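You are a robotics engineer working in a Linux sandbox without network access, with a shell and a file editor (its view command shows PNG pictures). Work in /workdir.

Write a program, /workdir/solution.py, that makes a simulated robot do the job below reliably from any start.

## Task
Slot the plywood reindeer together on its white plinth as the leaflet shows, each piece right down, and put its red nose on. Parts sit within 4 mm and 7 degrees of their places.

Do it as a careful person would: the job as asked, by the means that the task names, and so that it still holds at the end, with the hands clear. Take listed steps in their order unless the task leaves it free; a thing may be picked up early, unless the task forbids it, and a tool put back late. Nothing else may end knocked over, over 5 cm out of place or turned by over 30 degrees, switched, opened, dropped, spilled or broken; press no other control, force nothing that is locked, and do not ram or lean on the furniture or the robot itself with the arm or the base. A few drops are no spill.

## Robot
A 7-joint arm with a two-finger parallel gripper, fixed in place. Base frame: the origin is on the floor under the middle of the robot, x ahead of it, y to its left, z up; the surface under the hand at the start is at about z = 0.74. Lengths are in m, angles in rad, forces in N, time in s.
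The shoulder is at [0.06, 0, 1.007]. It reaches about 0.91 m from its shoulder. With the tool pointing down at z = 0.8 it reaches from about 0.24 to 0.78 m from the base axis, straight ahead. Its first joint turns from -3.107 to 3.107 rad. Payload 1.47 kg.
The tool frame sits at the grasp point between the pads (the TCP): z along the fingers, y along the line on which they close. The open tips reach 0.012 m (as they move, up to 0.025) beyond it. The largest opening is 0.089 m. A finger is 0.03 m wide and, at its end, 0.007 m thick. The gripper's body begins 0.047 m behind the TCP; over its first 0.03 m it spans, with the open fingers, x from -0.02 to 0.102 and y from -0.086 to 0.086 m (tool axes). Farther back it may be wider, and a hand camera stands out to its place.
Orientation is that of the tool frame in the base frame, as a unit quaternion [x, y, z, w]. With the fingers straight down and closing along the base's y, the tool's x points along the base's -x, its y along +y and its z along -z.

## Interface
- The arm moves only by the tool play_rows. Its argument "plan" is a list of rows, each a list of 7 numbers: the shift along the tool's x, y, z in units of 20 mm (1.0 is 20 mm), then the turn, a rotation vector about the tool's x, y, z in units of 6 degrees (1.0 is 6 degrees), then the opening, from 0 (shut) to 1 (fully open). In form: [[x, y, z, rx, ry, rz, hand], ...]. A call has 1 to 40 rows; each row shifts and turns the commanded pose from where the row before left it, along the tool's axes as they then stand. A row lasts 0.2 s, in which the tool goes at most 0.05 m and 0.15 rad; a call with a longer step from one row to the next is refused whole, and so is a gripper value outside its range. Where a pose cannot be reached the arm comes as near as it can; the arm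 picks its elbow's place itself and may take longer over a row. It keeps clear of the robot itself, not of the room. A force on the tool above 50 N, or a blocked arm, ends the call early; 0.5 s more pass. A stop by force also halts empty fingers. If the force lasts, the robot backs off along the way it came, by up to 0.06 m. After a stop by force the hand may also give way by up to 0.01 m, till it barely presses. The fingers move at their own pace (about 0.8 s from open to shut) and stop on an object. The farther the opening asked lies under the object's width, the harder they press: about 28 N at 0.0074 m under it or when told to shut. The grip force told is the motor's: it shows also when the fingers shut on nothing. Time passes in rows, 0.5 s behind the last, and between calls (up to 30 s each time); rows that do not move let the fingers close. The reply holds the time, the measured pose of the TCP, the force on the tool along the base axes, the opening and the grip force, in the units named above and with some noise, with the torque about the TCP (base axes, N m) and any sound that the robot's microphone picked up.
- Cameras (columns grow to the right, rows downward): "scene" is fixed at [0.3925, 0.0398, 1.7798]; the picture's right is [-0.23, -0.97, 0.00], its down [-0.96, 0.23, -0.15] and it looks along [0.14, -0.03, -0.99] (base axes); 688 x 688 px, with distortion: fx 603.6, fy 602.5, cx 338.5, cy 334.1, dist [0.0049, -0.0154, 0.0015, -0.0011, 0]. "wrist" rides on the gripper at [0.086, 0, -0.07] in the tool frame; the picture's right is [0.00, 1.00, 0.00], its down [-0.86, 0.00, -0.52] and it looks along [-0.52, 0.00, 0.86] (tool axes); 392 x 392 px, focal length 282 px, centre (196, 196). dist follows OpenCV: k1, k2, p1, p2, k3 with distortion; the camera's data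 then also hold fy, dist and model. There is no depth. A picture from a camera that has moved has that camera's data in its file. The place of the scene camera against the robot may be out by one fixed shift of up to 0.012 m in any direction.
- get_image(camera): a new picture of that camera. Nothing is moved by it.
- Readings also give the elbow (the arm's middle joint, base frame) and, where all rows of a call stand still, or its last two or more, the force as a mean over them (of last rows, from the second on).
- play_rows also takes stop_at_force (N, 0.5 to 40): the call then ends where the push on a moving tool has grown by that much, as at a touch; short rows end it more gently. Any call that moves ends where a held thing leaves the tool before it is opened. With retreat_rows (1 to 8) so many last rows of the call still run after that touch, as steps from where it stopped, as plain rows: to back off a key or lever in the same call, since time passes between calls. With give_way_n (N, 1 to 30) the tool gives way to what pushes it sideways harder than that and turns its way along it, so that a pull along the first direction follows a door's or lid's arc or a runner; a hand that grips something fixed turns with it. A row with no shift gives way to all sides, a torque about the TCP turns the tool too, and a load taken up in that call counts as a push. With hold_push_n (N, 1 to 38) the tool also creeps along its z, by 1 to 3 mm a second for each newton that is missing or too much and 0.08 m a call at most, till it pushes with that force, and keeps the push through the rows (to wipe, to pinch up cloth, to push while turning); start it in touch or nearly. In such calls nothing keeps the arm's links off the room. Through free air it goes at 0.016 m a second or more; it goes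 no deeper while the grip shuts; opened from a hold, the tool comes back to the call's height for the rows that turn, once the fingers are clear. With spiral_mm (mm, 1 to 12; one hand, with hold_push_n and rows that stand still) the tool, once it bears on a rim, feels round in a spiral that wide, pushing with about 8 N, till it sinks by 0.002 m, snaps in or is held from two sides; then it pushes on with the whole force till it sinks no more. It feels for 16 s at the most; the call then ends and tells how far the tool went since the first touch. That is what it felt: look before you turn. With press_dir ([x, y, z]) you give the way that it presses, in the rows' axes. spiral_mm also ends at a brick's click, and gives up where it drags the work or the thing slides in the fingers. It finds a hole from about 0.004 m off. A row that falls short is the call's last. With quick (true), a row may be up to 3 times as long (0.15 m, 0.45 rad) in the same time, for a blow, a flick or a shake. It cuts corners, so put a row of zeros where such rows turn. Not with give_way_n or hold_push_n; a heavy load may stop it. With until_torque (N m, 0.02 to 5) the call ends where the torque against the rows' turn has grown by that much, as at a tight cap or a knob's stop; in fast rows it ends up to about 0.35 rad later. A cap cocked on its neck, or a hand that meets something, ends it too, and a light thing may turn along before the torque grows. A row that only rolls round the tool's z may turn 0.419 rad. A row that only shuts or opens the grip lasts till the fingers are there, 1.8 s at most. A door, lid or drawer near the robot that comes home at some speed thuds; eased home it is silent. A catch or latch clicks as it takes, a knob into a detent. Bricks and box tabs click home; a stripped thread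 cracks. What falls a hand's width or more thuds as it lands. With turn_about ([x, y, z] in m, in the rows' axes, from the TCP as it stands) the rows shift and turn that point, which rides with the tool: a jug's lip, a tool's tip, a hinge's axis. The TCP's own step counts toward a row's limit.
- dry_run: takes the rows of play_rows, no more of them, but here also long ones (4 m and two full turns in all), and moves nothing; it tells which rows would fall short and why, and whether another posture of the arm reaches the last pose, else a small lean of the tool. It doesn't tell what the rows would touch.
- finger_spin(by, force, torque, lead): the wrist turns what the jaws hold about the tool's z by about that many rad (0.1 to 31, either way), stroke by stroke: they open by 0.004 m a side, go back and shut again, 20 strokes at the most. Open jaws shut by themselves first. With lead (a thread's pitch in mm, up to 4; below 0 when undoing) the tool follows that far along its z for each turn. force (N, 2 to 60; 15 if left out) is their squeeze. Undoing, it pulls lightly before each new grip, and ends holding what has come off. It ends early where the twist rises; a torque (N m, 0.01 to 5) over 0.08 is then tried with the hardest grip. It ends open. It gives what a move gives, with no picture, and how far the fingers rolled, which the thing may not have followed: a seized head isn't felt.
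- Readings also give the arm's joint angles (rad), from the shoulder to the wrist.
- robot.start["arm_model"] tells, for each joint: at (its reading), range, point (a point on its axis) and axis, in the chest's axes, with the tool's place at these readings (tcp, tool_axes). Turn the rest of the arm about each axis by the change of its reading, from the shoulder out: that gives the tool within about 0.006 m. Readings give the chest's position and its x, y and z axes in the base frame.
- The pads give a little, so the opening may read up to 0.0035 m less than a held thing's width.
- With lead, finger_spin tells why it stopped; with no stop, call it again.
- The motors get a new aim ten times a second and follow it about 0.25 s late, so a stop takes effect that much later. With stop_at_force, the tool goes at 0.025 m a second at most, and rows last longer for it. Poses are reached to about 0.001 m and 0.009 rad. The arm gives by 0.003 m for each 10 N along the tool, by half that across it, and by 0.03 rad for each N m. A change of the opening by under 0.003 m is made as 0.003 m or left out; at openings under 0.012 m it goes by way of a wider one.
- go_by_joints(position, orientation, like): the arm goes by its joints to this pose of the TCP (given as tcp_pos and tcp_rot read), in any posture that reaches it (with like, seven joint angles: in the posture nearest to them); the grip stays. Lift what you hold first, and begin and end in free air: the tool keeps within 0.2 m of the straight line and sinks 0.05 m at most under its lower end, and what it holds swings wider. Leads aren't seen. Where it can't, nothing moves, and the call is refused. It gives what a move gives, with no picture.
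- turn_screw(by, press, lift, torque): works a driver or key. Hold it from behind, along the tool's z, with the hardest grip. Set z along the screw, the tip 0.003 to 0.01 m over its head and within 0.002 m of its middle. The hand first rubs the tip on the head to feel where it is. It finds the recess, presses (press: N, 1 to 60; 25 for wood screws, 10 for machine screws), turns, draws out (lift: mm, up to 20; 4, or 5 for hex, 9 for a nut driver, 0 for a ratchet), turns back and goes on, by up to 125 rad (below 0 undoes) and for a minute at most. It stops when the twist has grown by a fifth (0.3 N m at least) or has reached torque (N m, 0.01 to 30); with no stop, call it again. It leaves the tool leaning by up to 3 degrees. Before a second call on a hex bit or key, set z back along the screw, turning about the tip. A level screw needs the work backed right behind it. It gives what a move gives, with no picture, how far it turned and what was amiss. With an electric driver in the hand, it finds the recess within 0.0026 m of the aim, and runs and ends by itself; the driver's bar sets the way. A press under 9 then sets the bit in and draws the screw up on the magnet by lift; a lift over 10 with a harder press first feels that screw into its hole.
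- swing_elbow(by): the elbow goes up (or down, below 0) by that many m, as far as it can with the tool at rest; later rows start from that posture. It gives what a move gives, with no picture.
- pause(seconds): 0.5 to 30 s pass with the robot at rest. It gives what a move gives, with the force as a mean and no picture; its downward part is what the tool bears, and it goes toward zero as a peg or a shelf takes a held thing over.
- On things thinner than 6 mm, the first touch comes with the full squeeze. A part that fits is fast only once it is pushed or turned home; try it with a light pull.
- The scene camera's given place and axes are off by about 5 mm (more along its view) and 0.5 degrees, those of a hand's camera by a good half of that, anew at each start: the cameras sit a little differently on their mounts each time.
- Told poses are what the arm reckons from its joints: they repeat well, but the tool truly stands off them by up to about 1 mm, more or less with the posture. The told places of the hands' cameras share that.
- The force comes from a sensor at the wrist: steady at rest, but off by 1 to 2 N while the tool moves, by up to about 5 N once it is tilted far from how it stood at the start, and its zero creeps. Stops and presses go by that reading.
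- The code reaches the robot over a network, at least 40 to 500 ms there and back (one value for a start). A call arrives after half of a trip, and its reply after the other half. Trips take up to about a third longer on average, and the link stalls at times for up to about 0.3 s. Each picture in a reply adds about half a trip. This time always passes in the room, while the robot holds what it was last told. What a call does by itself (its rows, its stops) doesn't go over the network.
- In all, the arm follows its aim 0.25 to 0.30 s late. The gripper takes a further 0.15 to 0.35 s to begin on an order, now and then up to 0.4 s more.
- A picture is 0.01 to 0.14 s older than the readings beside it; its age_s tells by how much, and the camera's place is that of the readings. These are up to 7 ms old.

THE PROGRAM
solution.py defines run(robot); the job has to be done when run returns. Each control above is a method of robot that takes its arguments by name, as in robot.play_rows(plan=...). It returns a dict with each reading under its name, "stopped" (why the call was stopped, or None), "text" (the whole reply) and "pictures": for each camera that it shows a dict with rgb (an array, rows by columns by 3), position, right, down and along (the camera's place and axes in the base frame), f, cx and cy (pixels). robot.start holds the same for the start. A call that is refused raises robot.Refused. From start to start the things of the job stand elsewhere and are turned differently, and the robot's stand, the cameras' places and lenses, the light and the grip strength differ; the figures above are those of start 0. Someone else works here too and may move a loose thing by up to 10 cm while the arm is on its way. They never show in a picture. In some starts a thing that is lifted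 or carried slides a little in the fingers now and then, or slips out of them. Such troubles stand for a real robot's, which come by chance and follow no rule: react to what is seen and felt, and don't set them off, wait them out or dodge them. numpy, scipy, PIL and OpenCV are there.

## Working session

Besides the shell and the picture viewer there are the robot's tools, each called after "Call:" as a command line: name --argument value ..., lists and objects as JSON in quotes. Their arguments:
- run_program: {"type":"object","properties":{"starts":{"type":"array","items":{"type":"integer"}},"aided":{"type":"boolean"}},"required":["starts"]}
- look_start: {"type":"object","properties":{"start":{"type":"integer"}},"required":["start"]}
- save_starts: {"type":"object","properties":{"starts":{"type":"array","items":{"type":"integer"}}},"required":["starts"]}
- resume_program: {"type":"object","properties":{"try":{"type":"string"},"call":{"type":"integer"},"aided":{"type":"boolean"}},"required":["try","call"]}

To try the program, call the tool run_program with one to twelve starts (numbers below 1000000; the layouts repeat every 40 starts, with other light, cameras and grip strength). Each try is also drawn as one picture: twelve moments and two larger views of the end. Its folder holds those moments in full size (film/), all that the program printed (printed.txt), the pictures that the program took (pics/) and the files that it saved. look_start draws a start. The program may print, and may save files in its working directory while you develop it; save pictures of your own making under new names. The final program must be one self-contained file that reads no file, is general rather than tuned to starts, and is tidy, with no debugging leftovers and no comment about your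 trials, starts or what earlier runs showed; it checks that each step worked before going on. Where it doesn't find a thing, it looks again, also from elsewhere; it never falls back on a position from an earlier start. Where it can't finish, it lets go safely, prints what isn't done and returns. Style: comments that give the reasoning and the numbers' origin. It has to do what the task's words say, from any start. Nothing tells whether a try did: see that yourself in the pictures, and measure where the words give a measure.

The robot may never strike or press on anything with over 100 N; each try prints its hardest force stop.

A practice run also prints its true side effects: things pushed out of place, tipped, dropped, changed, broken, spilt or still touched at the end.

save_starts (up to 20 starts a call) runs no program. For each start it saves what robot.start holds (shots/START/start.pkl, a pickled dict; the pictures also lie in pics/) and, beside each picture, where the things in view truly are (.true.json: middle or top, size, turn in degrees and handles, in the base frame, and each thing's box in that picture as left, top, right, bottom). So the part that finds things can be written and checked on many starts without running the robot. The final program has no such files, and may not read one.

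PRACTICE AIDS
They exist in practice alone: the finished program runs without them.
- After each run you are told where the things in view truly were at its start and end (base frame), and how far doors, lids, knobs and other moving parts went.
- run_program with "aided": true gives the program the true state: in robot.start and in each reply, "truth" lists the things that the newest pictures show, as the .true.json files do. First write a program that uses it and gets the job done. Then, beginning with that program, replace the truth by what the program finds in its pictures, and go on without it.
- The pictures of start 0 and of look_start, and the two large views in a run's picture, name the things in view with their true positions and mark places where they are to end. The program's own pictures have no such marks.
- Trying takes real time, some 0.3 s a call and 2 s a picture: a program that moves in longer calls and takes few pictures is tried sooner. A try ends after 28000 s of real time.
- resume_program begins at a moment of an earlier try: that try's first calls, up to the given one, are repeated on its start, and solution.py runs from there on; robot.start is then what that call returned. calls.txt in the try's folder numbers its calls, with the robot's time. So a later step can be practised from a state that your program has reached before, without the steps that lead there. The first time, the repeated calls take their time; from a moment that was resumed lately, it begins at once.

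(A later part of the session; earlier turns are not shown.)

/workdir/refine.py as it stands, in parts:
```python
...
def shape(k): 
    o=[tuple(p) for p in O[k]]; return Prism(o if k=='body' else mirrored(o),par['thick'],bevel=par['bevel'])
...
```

View /workdir/m.png

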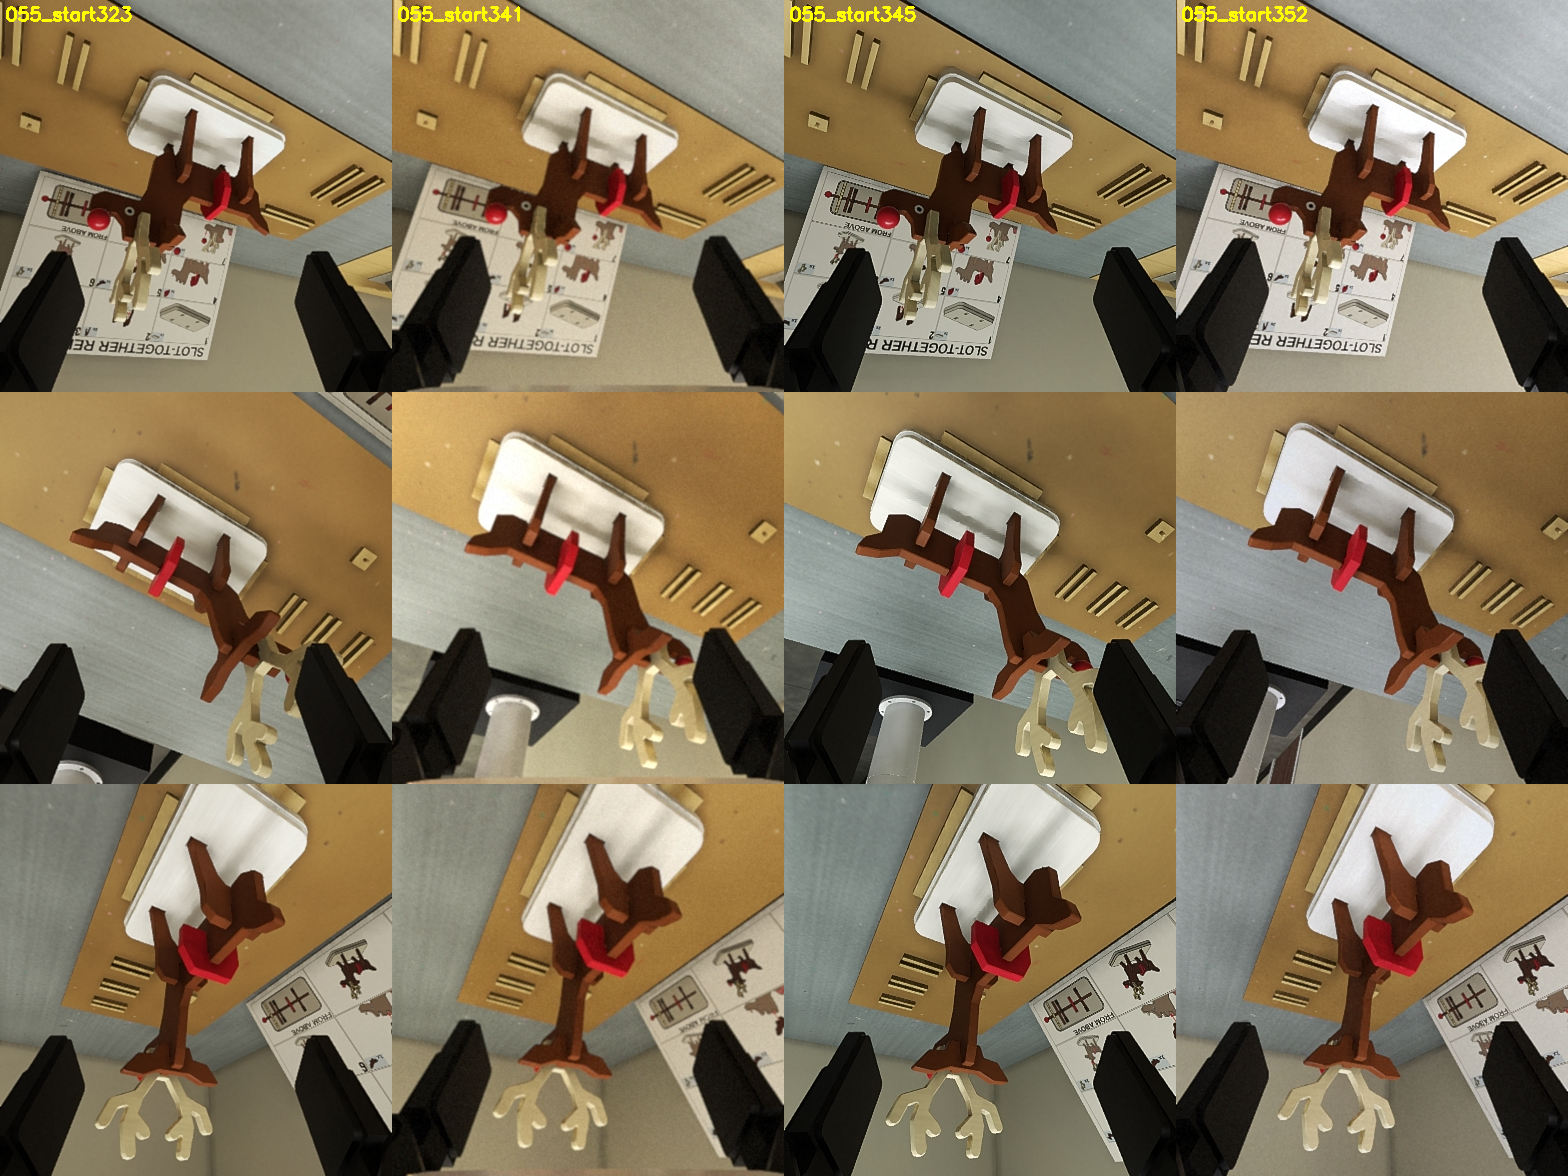

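View /workdir/runs/055_start323/film.png

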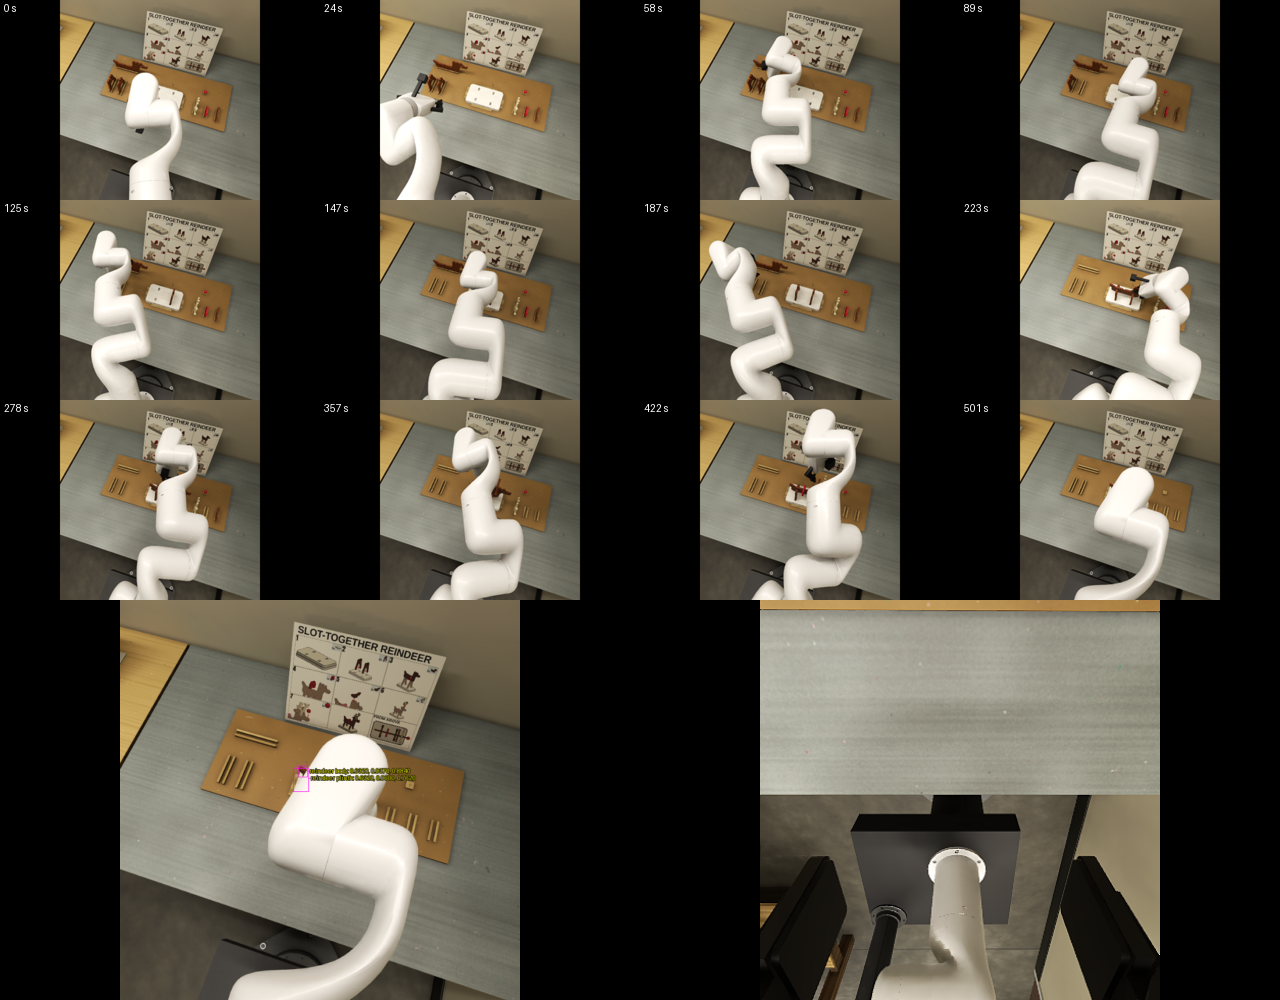

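```bash
cd /workdir && cmp solution.py runs/055_start359/solution.py && echo same; for s in 355 359; do echo == $s; cat runs/055_start$s/printed.txt; grep -n -i -E "thud|left the|leaves|slip|sound" runs/055_start$s/calls.txt | head; done; head -5 runs/055_start359/calls.txt; grep -n -i -E "trial|start [0-9]|earlier run|debug|practice|truth|run [0-9]" solution.py
```

```text
same
== 355
Setback: the antlers slid too far in the fingers
The reindeer is finished.
== 359
Setback: the piece slipped out of the fingers
The reindeer is finished.
1 3.9 s go_by_joints
2 5.2 s pause
3 6.3 s play_rows
4 9.4 s go_by_joints
5 10.8 s pause
773:                trials = middles[:, None] @ twisted(steps) @ (inv(middles) @ poses)[:, None]
774:                tried = self.overlap(piece, np.vstack(trials), pictures, images).reshape(-1, 40)
775:                poses, scores = trials[np.arange(len(poses)), tried.argmax(1)], tried.max(1)
```

View /workdir/runs/055_start359/film.png

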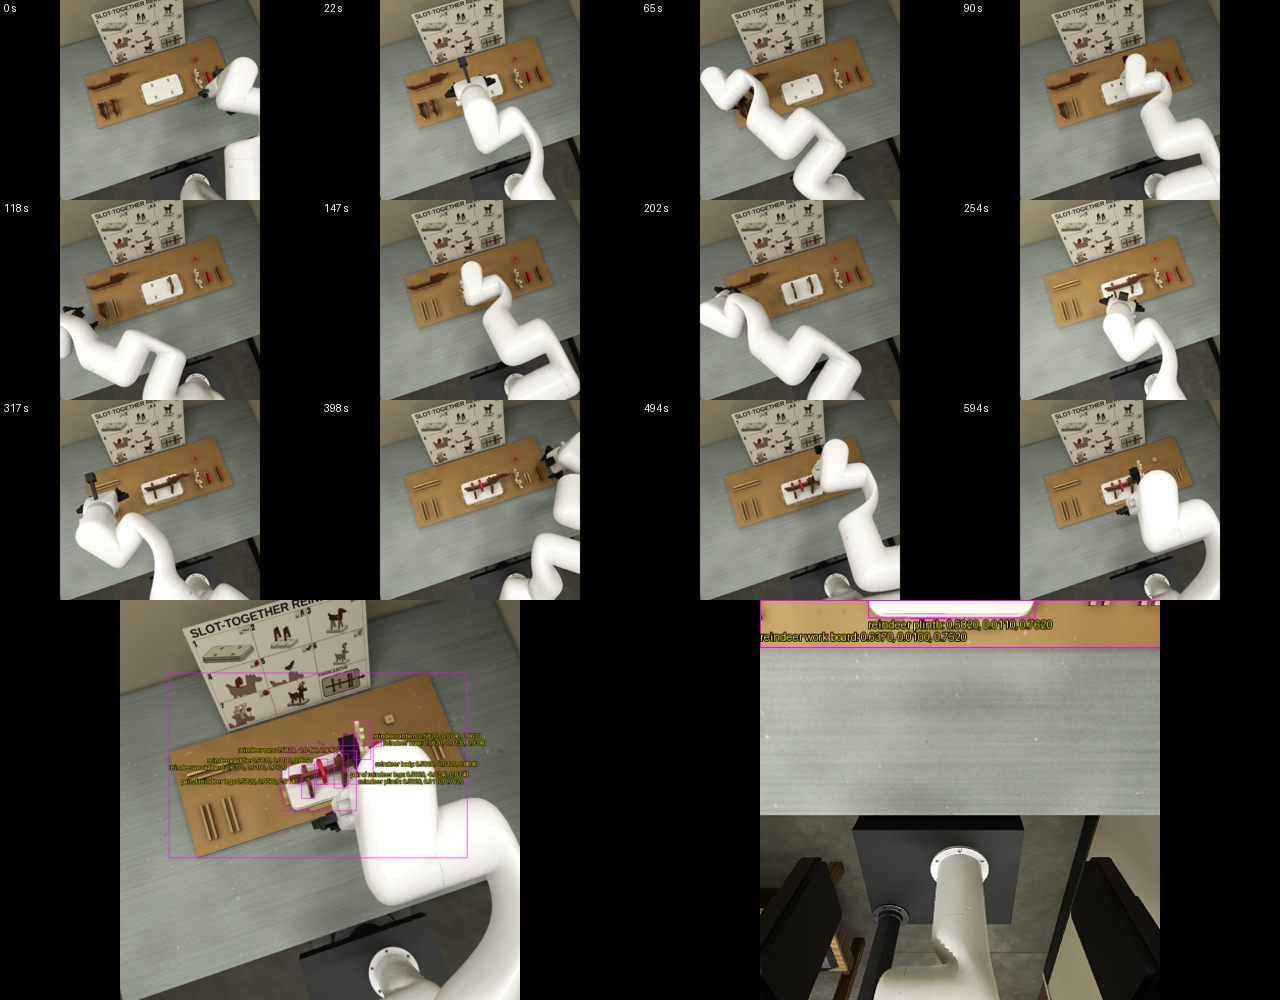

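```bash
cd /workdir && python3 - <<'E'
import cv2,numpy as np
a=cv2.imread('runs/055_start359/film/07_254s.png');b=cv2.imread('runs/055_start359/film/08_317s.png')
h,w=a.shape[:2]
f=lambda i:cv2.resize(i[int(.2*h):int(.6*h),int(.35*w):int(.95*w)],None,fx=2,fy=2,interpolation=cv2.INTER_CUBIC)
cv2.imwrite('m.png',np.hstack([f(a),f(b)]))
E
sed -n 1,700p solution.py | head -c 29000
```

```text
"""Slots the plywood reindeer together on its plinth and puts its nose on.

The outlines of all parts are known, so everything is found by matching them with pictures from the
wrist camera: by colour to find a part, then by its edges to measure it to half a millimetre. The
scene camera is too coarse for that, and the arm is mostly in its way.

Piece by piece, in the leaflet's order: look at it from close by; plan a grip and a way that have
room among the things that were seen; lift it; look how it sits in the fingers; lower it into its
slot with a light touch; let go; and look whether it is right down. Whatever goes wrong is a
Setback, after which everything is looked at anew. So a piece that has slipped out is taken up from
wherever it lies, by way of the bare table if it has to be turned first.
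"""

from contextlib import suppress
from copy import copy
from dataclasses import dataclass
from functools import cache, cached_property
from itertools import islice, product, takewhile

import cv2
import numpy as np
from scipy.spatial import cKDTree
from scipy.spatial.transform import Rotation

# --------------------------------------------------------------------------------------------------
# Poses: 4 x 4 matrices (or stacks of them), in millimetres and degrees
# --------------------------------------------------------------------------------------------------

inv = np.linalg.inv
norm = np.linalg.norm
UP = np.array([0.0, 0.0, 1.0])


def pose(place=(0, 0, 0), **turns):
    """A pose at place, turned about its own axes in the order given: pose(p, z=90, y=10)."""
    T = np.eye(4)
    T[:3, 3] = place
    for axis, angle in turns.items():
        T[:3, :3] = T[:3, :3] @ Rotation.from_euler(axis, angle, degrees=True).as_matrix()
    return T


def twisted(twist):
    """The pose for six numbers, a shift and a rotation vector; or a stack of poses for rows."""
    twist = np.array(twist, float)
    rows = twist.reshape(-1, 6)
    T = np.tile(np.eye(4), (len(rows), 1, 1))
    T[:, :3, 3] = rows[:, :3]
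    T[:, :3, :3] = Rotation.from_rotvec(rows[:, 3:], degrees=True).as_matrix()
    return T.reshape(*twist.shape[:-1], 4, 4)


def twist_of(T):
    turn = Rotation.from_matrix(T[..., :3, :3]).as_rotvec(degrees=True)
    return np.concatenate([T[..., :3, 3], turn], -1)


def raised(T, height):
    return pose(height * UP) @ T


def apply(T, points):
    """Points carried by a pose; for a stack of poses, one set of points for each."""
    points = np.asarray(points, float)
    shift = T[..., :3, 3] if points.ndim == 1 else T[..., None, :3, 3]
    return points @ np.swapaxes(T[..., :3, :3], -1, -2) + shift


def unit(v):
    return v / (norm(v, axis=-1, keepdims=True) + 1e-12)


def dot(a, b):
    return (a * b).sum(-1)


def angle_between(a, b):
    return np.degrees(np.arccos(np.clip(dot(unit(a), unit(b)), -1, 1)))


def turn_between(a, b):
    """The rotation vector of the shortest turn from direction a to direction b."""
    return unit(np.cross(a, b)) * angle_between(a, b)[..., None]


def tipped(axis):
    """The shortest turn that takes z to the axis, as a pose (or a stack, for several axes)."""
    turn = turn_between(UP, axis + [1e-6, 0, 0])
    return twisted(np.concatenate([0 * turn, turn], -1))


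def heading(direction):
    return np.degrees(np.arctan2(direction[..., 1], direction[..., 0]))


def wrap(angle):
    return (angle + 180) % 360 - 180


def ramp(value, low, high):
    """0 at low, 1 at high, straight in between."""
    return np.clip((value - low) / (high - low), 0, 1)


def spaced(low, high, step):
    """From low to high, both included, in equal steps no longer than step."""
    return np.linspace(low, high, int(np.ceil(abs(high - low) / step)) + 1)


def lattice(*axes):
    return np.stack(np.meshgrid(*axes, indexing="ij"), -1).reshape(-1, len(axes))


def circle(radius, count):
    turn = np.linspace(0, 2 * np.pi, count, endpoint=False)
    return radius * np.c_[np.cos(turn), np.sin(turn), 0 * turn]


def all_round(count):
    """Directions spread evenly over the sphere, on a spiral that turns by the golden angle."""
    z, turn = np.linspace(1, -1, count), 2.39996 * np.arange(count)
    return np.c_[np.sqrt(1 - z * z) * np.cos(turn), np.sqrt(1 - z * z) * np.sin(turn), z]


# --------------------------------------------------------------------------------------------------
# Shapes: what room they take, what they hide, and which of their edges a camera sees
# --------------------------------------------------------------------------------------------------

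class Prism:
    """An outline in the x-z plane of frame, given anticlockwise, with a thickness along y."""

    def __init__(self, outline, thick, frame=np.eye(4), holes=(), bevel=0.5, creases=True):
        self.loops = [np.array(outline, float)] + [np.array(hole, float)[::-1] for hole in holes]
        self.corners = np.vstack(self.loops)
        self.sides = np.vstack([np.roll(loop, -1, 0) - loop for loop in self.loops])
        self.half, self.bevel, self.creases = thick / 2, bevel, creases
        self.frame, self.local = frame, inv(frame)
        self.low, self.high = self.corners.min(0), self.corners.max(0)
        self.centre = apply(frame, np.insert((self.low + self.high) / 2, 1, 0))
        self.radius = np.hypot(norm(self.high - self.low) / 2, self.half)
        self.samples = None

    def contains(self, xz):
        a, d = self.corners, self.sides
        x, z = xz[:, :1], xz[:, 1:]
        crossing = a[:, 0] + (z - a[:, 1]) * d[:, 0] / (d[:, 1] + 1e-9)
        return (((a[:, 1] > z) != (a[:, 1] + d[:, 1] > z)) & (x < crossing)).sum(1) % 2 == 1

    def skin(self, step):
        """Points all over the surface and along its edges, about step apart."""
        rim = np.vstack([a + np.outer(spaced(0, 1, step / norm(d))[:-1], d)
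                         for a, d in zip(self.corners, self.sides)])
        face = lattice(*(spaced(a, b, step)[1:-1] for a, b in zip(self.low, self.high)))
        face = face[self.contains(face)]
        points = [np.insert(rim, 1, y, axis=1) for y in spaced(-self.half, self.half, step)]
        points += [np.insert(face, 1, y, axis=1) for y in (-self.half, self.half)]
        return apply(self.frame, np.vstack(points))

    def patches(self, step):
        """The surface as patches step long: their middles, and their normals scaled by the area."""
        face = lattice(*(np.arange(a + step / 2, b, step) for a, b in zip(self.low, self.high)))
        face = face[self.contains(face)]
        ends = np.cumsum(norm(self.sides, axis=1))
        run = np.arange(step / 2, ends[-1], step)
        side = np.searchsorted(ends, run)
        along = unit(self.sides[side])
        rim = self.corners[side] + self.sides[side] + along * (run - ends[side])[:, None]
        points = [np.insert(rim, 1, 0, axis=1)]
        areas = [np.insert(along[:, ::-1] * [1, -1], 1, 0, axis=1) * step * 2 * self.half]
        for sign in (-1, 1):
            points.append(np.insert(face, 1, sign * self.half, axis=1))
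            areas.append(np.tile([0, sign * step ** 2, 0], (len(face), 1)))
        return apply(self.frame, np.vstack(points)), np.vstack(areas) @ self.frame[:3, :3].T

    def polygons(self, eye):
        """Polygons that together cover the prism in any picture."""
        near, far = (apply(self.frame, np.insert(self.loops[0], 1, y, axis=1))
                     for y in (-self.half, self.half))
        return [near, far, *np.stack([near, np.roll(near, 1, 0), np.roll(far, 1, 0), far], 1)]

    def hides(self, eye, points):
        """Whether the prism lies between each point and the eye."""
        hidden = norm(np.cross(self.centre - points, unit(eye - points)), axis=1) < self.radius
        if not hidden.any():
            return hidden
        start = apply(self.local, points[hidden])
        ray = apply(self.local, eye) - start
        # The stretch of each ray between the two faces, laid into the outline's plane.
        t = (np.array([-self.half, self.half]) - start[:, 1:2]) / (ray[:, 1:2] + 1e-9)
        t = np.clip(np.sort(t), 0, 1)
        p = (start + ray * t[:, :1])[:, ::2]
        d = (ray * (t[:, 1:] - t[:, :1]))[:, None, ::2]
        gap, side = self.corners - p[:, None], self.sides
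        det = d[..., 0] * side[:, 1] - d[..., 1] * side[:, 0] + 1e-12
        s = (gap[..., 0] * side[:, 1] - gap[..., 1] * side[:, 0]) / det
        u = (gap[..., 0] * d[..., 1] - gap[..., 1] * d[..., 0]) / det
        crossed = ((s > 0) & (s < 1) & (u >= 0) & (u < 1)).any(1)
        hidden[hidden] = (t[:, 1] > t[:, 0]) & (crossed | self.contains(p))
        return hidden

    def sample_edges(self):
        """Rows of: point, direction, normals of the two faces that meet there, convex, bevel."""
        across, rows = np.array([0, 1.0, 0]), []
        for loop in self.loops:
            corners = np.insert(loop, 1, 0, axis=1)
            sides = np.roll(corners, -1, 0) - corners
            normals = unit(np.cross(across, sides))
            for corner, side, normal, last in zip(corners, sides, normals, np.roll(normals, 1, 0)):
                # Samples stay 1 mm off the corners, where the picture's blur bends an edge.
                length = norm(side)
                for s in np.arange(1.25 + (length - 2.5) % 1.5 / 2, length - 1, 1.5):
                    for face in (across, -across):
                        point = corner + side * s / length + face * self.half
                        point -= (face + normal) * self.bevel
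                        rows.append([*point, *unit(side), *normal, *face, 1, self.bevel])
                for y in np.linspace(-0.55, 0.55, 5) * self.half:
                    convex = dot(last, side) < 0
                    rows.append([*(corner + across * y), *across, *normal, *last, convex, 0])
        return np.array(rows)

    def edges(self, eye):
        """Edge points that face the eye, their outward normals across the line of sight, and
        which of them lie on the silhouette (the others are creases between two visible faces)."""
        if self.samples is None:
            self.samples = self.sample_edges()
        point, along, n1, n2, convex, bevel = np.split(self.samples, [3, 6, 9, 12, 13], axis=1)
        sight = unit(apply(self.local, eye) - point)
        c1, c2 = dot(n1, sight), dot(n2, sight)
        rim = (c1 * c2 < 0) & (convex[:, 0] > 0)
        # A crease shows if its faces differ by 25 degrees and neither is seen nearly edge on.
        crease = (np.minimum(c1, c2) > 0.25) & (dot(n1, n2) < 0.9) & self.creases
        out = unit(np.cross(along, sight))
        out *= np.where(dot(out, n1 + n2) < 0, -1, 1)[:, None]
        point = point + bevel * np.where(rim[:, None], out, unit(n1 + n2))
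        keep = rim | crease
        return apply(self.frame, point[keep]), out[keep] @ self.frame[:3, :3].T, rim[keep]


def box(x, y, z, frame=np.eye(4)):
    """The prism between the given limits along each axis of frame."""
    (x0, x1), (y0, y1), (z0, z1) = sorted(x), sorted(y), sorted(z)
    outline = [(x0, z0), (x1, z0), (x1, z1), (x0, z1)]
    return Prism(outline, y1 - y0, frame @ pose((0, (y0 + y1) / 2, 0)))


class Ball:
    """A ball that stands on a flat in the plane z = 0, with a hole in the middle of the flat."""

    def __init__(self, radius, height, hole):
        self.radius, self.hole = radius, hole
        self.centre = np.array([0, 0, height - radius])

    def patches(self, step):
        normals = all_round(int(4 * np.pi * (self.radius / step) ** 2))
        points = self.centre + self.radius * normals
        points[:, 2] = np.maximum(points[:, 2], 0)
        return points, normals * step ** 2

    def skin(self, step):
        return self.patches(step)[0]

    def polygons(self, eye):
        return [self.centre + self.radius * self.horizon(eye)]

    def hides(self, eye, points):
        ray, to_centre = unit(eye - points), self.centre - points
        return (dot(ray, to_centre) > 3) & (norm(np.cross(to_centre, ray), axis=1) < self.radius)

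    def horizon(self, eye):
        """The sphere's normals along its silhouette."""
        sight, sine = unit(eye - self.centre), self.radius / norm(eye - self.centre)
        return apply(tipped(sight), circle(np.sqrt(1 - sine ** 2), 60) + sine * UP)

    def edges(self, eye):
        """The whole sphere's silhouette, so that it serves whichever way the flat is turned."""
        out = self.horizon(eye)
        return self.centre + self.radius * out, out, np.ones(len(out), bool)

    def cut(self, axes, sight, outward):
        """For each axis, how far the flat draws the silhouette in along each outward direction."""
        toward, aside = -axes @ outward.T, abs(axes @ sight)[:, None]
        reach = np.minimum(self.centre[2] / (self.radius * np.hypot(toward, aside) + 1e-9), 1)
        angle = np.maximum(np.arccos(reach) - np.arctan2(aside, toward), 0)
        return self.radius * (1 - np.cos(angle))


# --------------------------------------------------------------------------------------------------
# The kit. Its measures were taken from wrist pictures rectified onto the faces of the parts.
# A piece's frame has x along the ply, y across it and z up, with the origin at its lower edge.
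# --------------------------------------------------------------------------------------------------

def mirrored(half):
    return half + [(-x, z) for x, z in reversed(half)]


def rounded(length, width, radius):
    """The outline of a rectangle with round corners."""
    return [(sx * (length / 2 - radius) + radius * np.cos(np.radians(start + a)),
             sz * (width / 2 - radius) + radius * np.sin(np.radians(start + a)))
            for sx, sz, start in ((1, 1, 0), (-1, 1, 90), (-1, -1, 180), (1, -1, 270))
            for a in (0, 22.5, 45, 67.5, 90)]


PLY = 9.0
LEGS = mirrored([
    (8.3, 57), (15.1, 49.1), (26.9, 13.5), (26, 2.5), (27.5, 0), (40.5, 0), (42, 2.5), (42.2, 12.1),
    (29.8, 69.2), (28.6, 92.2), (20.9, 102), (6.4, 102), (5, 99.5), (5, 80)])
SADDLE = mirrored([(5, 24.5), (5, 2.6), (7, 0.3), (28.7, 0.5), (28.7, 26.1), (17.9, 45.7)])
EARS = mirrored([
    (5, 12), (5, 2.5), (6.9, 0), (14.9, 0.2), (18.9, 11.5), (34.1, 13.6), (45.1, 29.5), (28, 31.2),
    (14.4, 25)])
ANTLERS = mirrored([
    (5, 13.9), (5, 2.5), (7, 0), (15.7, 0.4), (15.9, 26.3), (24.8, 40.5), (45.3, 48.6),
    (52.5, 65.1), (51.4, 69.3), (47.7, 70.8), (44.3, 69.4), (42.8, 66.6), (38.2, 55.7), (31, 52.9),
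    (29.6, 56.9), (32.9, 65.3), (28.7, 86.9), (26.7, 90), (23.4, 90.7), (20.4, 89.3), (19, 86),
    (21.1, 71.9), (15, 76.4), (10.6, 76.5), (8, 72.8), (9.4, 68.6), (19.8, 59.4), (18.4, 47.6),
    (5.3, 27)])
BODY = [
    (-65.2, 0.5), (-52, 0.5), (-50, 2.7), (-50, 22), (-40, 22), (-40, 2.7), (-38, 0.5), (38, 0.5),
    (40, 2.7), (40, 22), (50, 22), (50, 2.7), (52, 0.5), (60.5, 0.3), (75.8, 16.5), (79.8, 60.4),
    (87.9, 82.6), (123.9, 82.7), (133.7, 90.4), (133.2, 103.4), (109, 103.5), (100.6, 111.9),
    (97.7, 125.5), (92, 125.7), (89, 123.7), (89.7, 113.4), (79.9, 113.6), (79.4, 123.1),
    (77.6, 125.7), (68, 125.7), (65.2, 123.5), (65.8, 115.5), (55.9, 115.7), (55.4, 123.6),
    (53.8, 126), (46.8, 125), (42.8, 107.9), (38.3, 70.4), (28.2, 56.4), (-1.7, 56.9), (-2.5, 53.7),
    (-2.5, 44.3), (-12.8, 44.4), (-13, 54.1), (-14.8, 56.5), (-58.4, 56.8), (-72.4, 70.1),
    (-86.9, 75.4), (-86.7, 60.9), (-77.2, 47.7), (-79.4, 14.6)]
NOSE = Ball(radius=10.5, height=19.0, hole=3.5)

# Where a piece is taken by its faces: (x, z) of the fingertips, the best place first. Deep grips
# hold best; the flanks of saddle and ears let the fingers pass beside the body.
FACE_HOLDS = {
    "legs": [(0, 45), (0, 62), (-20, 75), (20, 75), (-30, 20), (30, 20)],
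    "body": [(2, 21), (10, 31), (60, 76), (-45, 30), (60, 30), (105, 90)],
    "saddle": [(-23, 14), (23, 14), (0, 26)],
    "ears": [(-23, 11.5), (23, 11.5), (0, 12)],
    "antlers": [(-22, 32), (22, 32), (0, 21), (-25, 45), (25, 45)]}
# Where a piece that lies flat is taken by two opposite edges: (x, z) midway between them, the
# direction from one to the other in degrees off x, the width there, and the play to either side.
# The edges are parallel, or a side faces a corner: from a taper the pads would squeeze it out.
EDGE_HOLDS = {
    "legs": [(0, 82, 0, 59, 8), (-28, 37, -15, 17, 8), (28, 37, 15, 17, 8),
             (-34, 7, 0, 16, 0), (34, 7, 0, 16, 0)],
    "body": [(14, 28.5, 90, 56, 8), (-28, 28.5, 90, 56, 8), (62, 78, -20, 46, 4),
             (-42, 30, 45, 75, 0)],
    "saddle": [(0, 13, 0, 57.4, 8), (0, 23, 90, 45.4, 16), (-2, 17, 29, 62.6, 0),
               (2, 17, -29, 62.6, 0)],
    "ears": [(0, 12.5, 90, 25, 8), (-30, 22, 82, 18.3, 4), (30, 22, -82, 18.3, 4)],
    "antlers": [(0, 13, 0, 31.6, 8), (-28, 64, 24, 44, 4), (28, 64, -24, 44, 4),
                (-32, 68.6, 68, 47, 4), (32, 68.6, -68, 47, 4)]}
# Where the nose's centre lies on the pads: beside their middle, and behind their tips. Only with
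# the nose near a corner can the hand lean far without the pads touching the table.
BALL_HOLDS = [(0, 7), (0, 5.5), (-5, 5.5), (5, 5.5), (-10, 5), (10, 5)]
PEG = (122.2, 0, 103.6)  # its foot on the body's snout
PLINTH_HEIGHT = 26.0
BOARD_THICKNESS = 9.0
TABLE_END = 650.0  # either side of the board's middle; a wall or another table follows


class Thing:
    """Something in the room. Its shapes are matched with pictures; its rest only takes up room.
    Its skin is a cloud of points on all of these, grain apart."""

    def __init__(self, name, colour, shapes, rest=(), grain=3.0, at=None):
        self.name, self.colour, self.grain = name, colour, grain
        self.shapes, self.solids = shapes, [*shapes, *rest]
        self.pose = at  # None if unknown; in the base frame, or in the tool frame while it is held
        self.held = False

    @cached_property
    def skin(self):
        return np.vstack([solid.skin(self.grain) for solid in self.solids])

    @cached_property
    def patches(self):
        """About a hundred patches, whatever the thing's size."""
        area = norm(self.shapes[0].patches(2.0)[1], axis=1).sum()
        return self.shapes[0].patches(np.sqrt(area / 100))

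    @cached_property
    def core(self):
        """Points 3 mm under the surface. What the thing merely touches stays away from these."""
        points, areas = self.shapes[0].patches(2.5)
        points = points - 3 * unit(areas)
        if isinstance(self.shapes[0], Ball):
            return points[areas[:, 2] > 0]  # the lower half has the hole for a peg
        return points[cKDTree(self.shapes[0].skin(1.0)).query(points)[0] > 2.7]

    @cached_property
    def middle(self):
        if isinstance(self.shapes[0], Ball):
            return self.shapes[0].centre
        points, areas = self.shapes[0].patches(2.0)
        return np.average(points, 0, norm(areas, axis=1))

    @property
    def place(self):
        return apply(self.pose, self.middle)

    def pose_at(self, tool):
        """Its pose in the base frame when the tool is at the given pose."""
        return tool @ self.pose if self.held else self.pose


class Piece(Thing):
    """A part to be put on. It ends at seat in its parent's frame, after sliding down by travel.
    Turned about its upright by any multiple of symmetry (degrees) it is the same. rails: where
    those that hold it up on the board begin and end, and their height."""

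    def __init__(self, name, colour, shapes, parent, seat, travel, symmetry, rails=None):
        super().__init__(name, colour, shapes)
        self.parent, self.seat, self.travel, self.rails = parent, seat, travel, rails
        self.kind = name.split()[-1]
        self.flat = isinstance(shapes[0], Prism)
        self.twins = np.array([pose(z=angle) for angle in range(0, 360, symmetry)])

    def distinct(self, poses, count):
        """The first count poses that are unlike all before them, by 12 mm at some point."""
        marks = self.middle + 35 * np.eye(3) * self.flat
        points, kept = apply(poses, marks), []
        left = np.ones(len(poses), bool)
        while left.any() and len(kept) < count:
            kept.append(poses[left.argmax()])
            gaps = norm(points[:, None] - apply(kept[-1] @ self.twins, marks), axis=-1)
            left &= gaps.max(2).min(1) > 12
        return np.array(kept)


def make_kit():
    """The board, the plinth, and the pieces in the leaflet's order. Board and plinth have their
    origins in the middle of their tops; the plinth's x points to the reindeer's head."""
    level = pose(x=90)
    slab = Prism(mirrored([(380, -150), (380, 150)]), BOARD_THICKNESS,
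                 raised(level, -BOARD_THICKNESS / 2), creases=False)
    board = Thing("board", "board", [slab], grain=5.0)
    mortises = [[(x - 5.2, z - 8.5), (x + 5.2, z - 8.5), (x + 5.2, z + 8.5), (x - 5.2, z + 8.5)]
                for x in (-45, 45) for z in (-34, 34)]
    upper = Prism(rounded(204, 114, 15), 20, raised(level, -10), mortises, creases=False)
    lower = Prism(rounded(210, 120, 18), 14, raised(level, -19), creases=False)
    plinth = Thing("plinth", "white", [upper], [lower], grain=5.0)

    def crosswise(name, colour, outline, parent, x, z, travel, rails):
        seat = pose((x, 0, z), z=90)
        return Piece(name, colour, [Prism(outline, PLY)], parent, seat, travel, 180, rails)

    # A piece is seated when the floors of the two slots meet; its travel is their joint depth.
    body = Piece("body", "brown", [Prism(BODY, PLY)], plinth, pose((0, 0, 46)), 44, 360,
                 (-72, 68, 12))
    return board, plinth, [
        crosswise("front legs", "brown", LEGS, plinth, 45, -12, 12, (-48, 48, 12)),
        crosswise("hind legs", "brown", LEGS, plinth, -45, -12, 12, (-48, 48, 12)),
        body,
        crosswise("saddle", "red", SADDLE, body, -7.7, 20.5, 36, (-32, 32, 9)),
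        crosswise("ears", "brown", EARS, body, 60.5, 103.8, 22, (-32, 32, 9)),
        crosswise("antlers", "cream", ANTLERS, body, 84.6, 100.3, 25.5, (-32, 32, 9)),
        Piece("nose", "red", [NOSE], body, pose(PEG), 11, 15)]


def make_leaflet(board):
    """Not the leaflet itself but all the room it may take, in the board's frame: it stands behind
    the board, up to 90 mm off its middle, is 420 mm wide and leans back by 35 degrees."""
    sheet = box((-310, 310), (0, 4), (0, 330), pose((0, 150, -BOARD_THICKNESS), x=-35))
    return Thing("leaflet", None, [], [sheet], grain=8.0, at=board.pose)


def make_racks(board, plinth, pieces):
    """What is glued to the board, in its frame: bars round the plinth, and two rails beside each
    piece or a block under the nose, taken from where the pieces stand at first."""
    floor = inv(board.pose) @ raised(plinth.pose, -PLINTH_HEIGHT)
    parts = []
    for side in (-1, 1):
        parts.append(box((-62, 62), (60.5 * side, 72 * side), (0, 8), floor))
        parts.append(box((105.5 * side, 117 * side), (-36, 36), (0, 8), floor))
    for piece in pieces:
        if piece.pose is None or angle_between(piece.pose[:3, 2], UP) > 10:
            continue
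        T = inv(board.pose) @ piece.pose
        floor = pose((*T[:2, 3], 0), z=heading(T[:3, 0]) * piece.flat)
        if piece.flat:
            *length, height = piece.rails
            parts += [box(length, (5 * side, 12 * side), (0, height), floor) for side in (-1, 1)]
        else:
            parts.append(box((-12, 12), (-12, 12), (0, 8), floor))
            parts.append(box((-2, 2), (-2, 2), (8, 18), floor))
    return Thing("racks", "board", [], parts, at=board.pose)


def fingertip(opening):
    """How far the tips reach beyond the TCP: the fingers swing on links 55 mm long."""
    return np.sqrt(55.0 ** 2 - (opening / 2 - 8.9) ** 2) - 30.0


def finger_limits(opening):
    """The two fingers as boxes in the tool frame: thin ends, thick roots, and the links behind."""
    tip, y = fingertip(opening), opening / 2
    limits = [((-15, 15), (y, y + 7), (tip - 14, tip)),
              ((-15, 15), (y, y + 14), (tip - 50, tip - 14)),
              ((-18, 18), (y, y + 26), (tip - 60, tip - 48)),
              ((-18, 18), (y, y + 52 - opening / 9), (tip - 105, tip - 60))]
    return [(x, sorted(np.multiply(y, side)), z) for x, y, z in limits for side in (-1, 1)]


def make_fingers(opening):
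    """The fingers as a calibrated wrist camera sees them; their ends show 2.5 mm short of their
    reach, and their side toward the camera is a little wider than the pads."""
    profile = np.array([(0, -37), (8.6, -37), (8.6, -16.7), (7.5, -16.7), (7.5, 0), (0, 0)])
    profile += (opening / 2, fingertip(opening) - 2.5)
    ends = [Prism(profile, 29.4, pose((0.6, 0, 0), z=side), bevel=0, creases=False)
            for side in (-90, 90)]
    roots = [box(x, y, (z[0], min(z[1], profile[0, 1] + 2)))
             for x, y, z in finger_limits(opening)[2:]]
    fingers = Thing("fingers", "black", ends, roots, at=np.eye(4))
    fingers.held = True
    return fingers


# --------------------------------------------------------------------------------------------------
# Seeing
# --------------------------------------------------------------------------------------------------

# The wrist camera in the tool frame, as given; its axes are the picture's right, down and along.
MOUNT = pose((86, 0, -70), y=-31.1, z=90)
MOUNT_ERROR = [2, 2, 4, 0.2, 0.2, 0.2]  # how far it may truly be off that, along and about its axes
ARM_ERROR = 0.5  # the tool stands off its told place by up to 1 mm
BOARD_HUE = np.array([0.22, 0.48])
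NEUTRAL = 0.375  # a share of a colour that speaks neither for it nor against it
SQUARE = np.ones((3, 3), np.uint8)


def hues(rgb):
    """log R/G and log G/B, which shade leaves nearly alone."""
    return -np.diff(np.log(rgb + 6), axis=-1)


def grain(rgb):
    """The steps that grain alone makes: about 3 grey levels in the dark and 3 % in the light."""
    return 3 + 0.03 * rgb.max(-1)


def glare(rgb):
    """How surely a pixel is overexposed (0 to 1)."""
    return ramp(rgb[..., :2].min(-1), 235, 250)


def colour_share(rgb, colour, white):
    """For each pixel, how surely it has the kit's colour of that name (0 to 1). Counted from
    white, the hues are: board (0.22, 0.48), brown (0.6, 0.63), red (1.5, 0), cream (0.07, 0.24)."""
    a, b = np.moveaxis(hues(rgb) - white, -1, 0)
    light = rgb.max(-1)
    redness = a - 0.45 * np.maximum(b, 0.15)  # nil for the board, in light as in shade
    if colour == "brown":
        return ramp(redness, 0.10, 0.20) * ramp(a - b, 0.55, 0.35) * ramp(light, 16, 28)
    if colour == "red":
        return ramp(a - np.maximum(b, 0), 0.35, 0.55) * ramp(light, 20, 35)
    if colour == "cream":
        yellow = b + min(white[1], 0) * ramp(light, 235, 255)  # overexposure takes a blue cast away
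        yellow = np.maximum(ramp(yellow, 0.07, 0.13), glare(rgb))  # and in the end all colour
        lit = ramp(b, 0.39, 0.32) * ramp(a, 0.21, 0.15)
        shaded = NEUTRAL * ramp(redness, 0.05, 0.0)  # lit by the board, it cannot be told from it
        return yellow * ramp(light, 40, 70) * np.maximum(lit, shaded)
    if colour == "black":
        return ramp(light, 80, 50)
    if colour == "board":
        return ramp(b, 0.22, 0.32) * ramp(redness, 0.25, 0.15) * ramp(light, 30, 50)
    return ramp(np.hypot(a, b), 0.28, 0.18) * ramp(light, 70, 120)


class Picture:
    """A wrist picture, with the pose of the tool and the fingers' opening as it was taken."""

    def __init__(self, raw, tcp, opening):
        self.rgb = raw["rgb"].astype(np.float32)
        self.f, self.centre = raw["f"], np.array([raw["cx"], raw["cy"]]) - 0.5
        # The camera's axes are told more finely than the tool's; its place less steadily.
        axes = Rotation.from_matrix(np.array([raw["right"], raw["down"], raw["along"]]).T)
        self.tool = pose(tcp)
        self.tool[:3, :3] = axes.as_matrix() @ MOUNT[:3, :3].T
        self.fingers = make_fingers(opening)
        self.shares = {}

    @cached_property
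    def steps(self):
        """Per pixel, how plainly an edge passes there (0 to 1)."""
        smooth = cv2.GaussianBlur(self.rgb, (0, 0), 0.7)
        clear = norm(np.dstack(np.gradient(smooth, axis=(0, 1))), axis=2) / grain(smooth)
        return clear / (clear + 2)

    def shifted(self, shift):
        """The same picture, taken as if from a slightly different place."""
        other = copy(self)
        other.tool = pose(shift) @ self.tool
        return other

    def shows(self, pixels, margin=0):
        last = np.array(self.rgb.shape[1::-1]) - 1
        return ((pixels >= margin) & (pixels <= last - margin)).all(-1)


def read(image, pixels, smooth=cv2.INTER_LINEAR):
    """The image's values at a table of pixel positions; nil outside it."""
    if not pixels.size:
        return np.zeros(pixels.shape[:2] + image.shape[2:])
    return cv2.remap(image, pixels.astype(np.float32), None, smooth)


class Eyes:
    """Finds things of known shape in wrist pictures and measures their poses."""

    def __init__(self, board, things):
        self.board, sel
```

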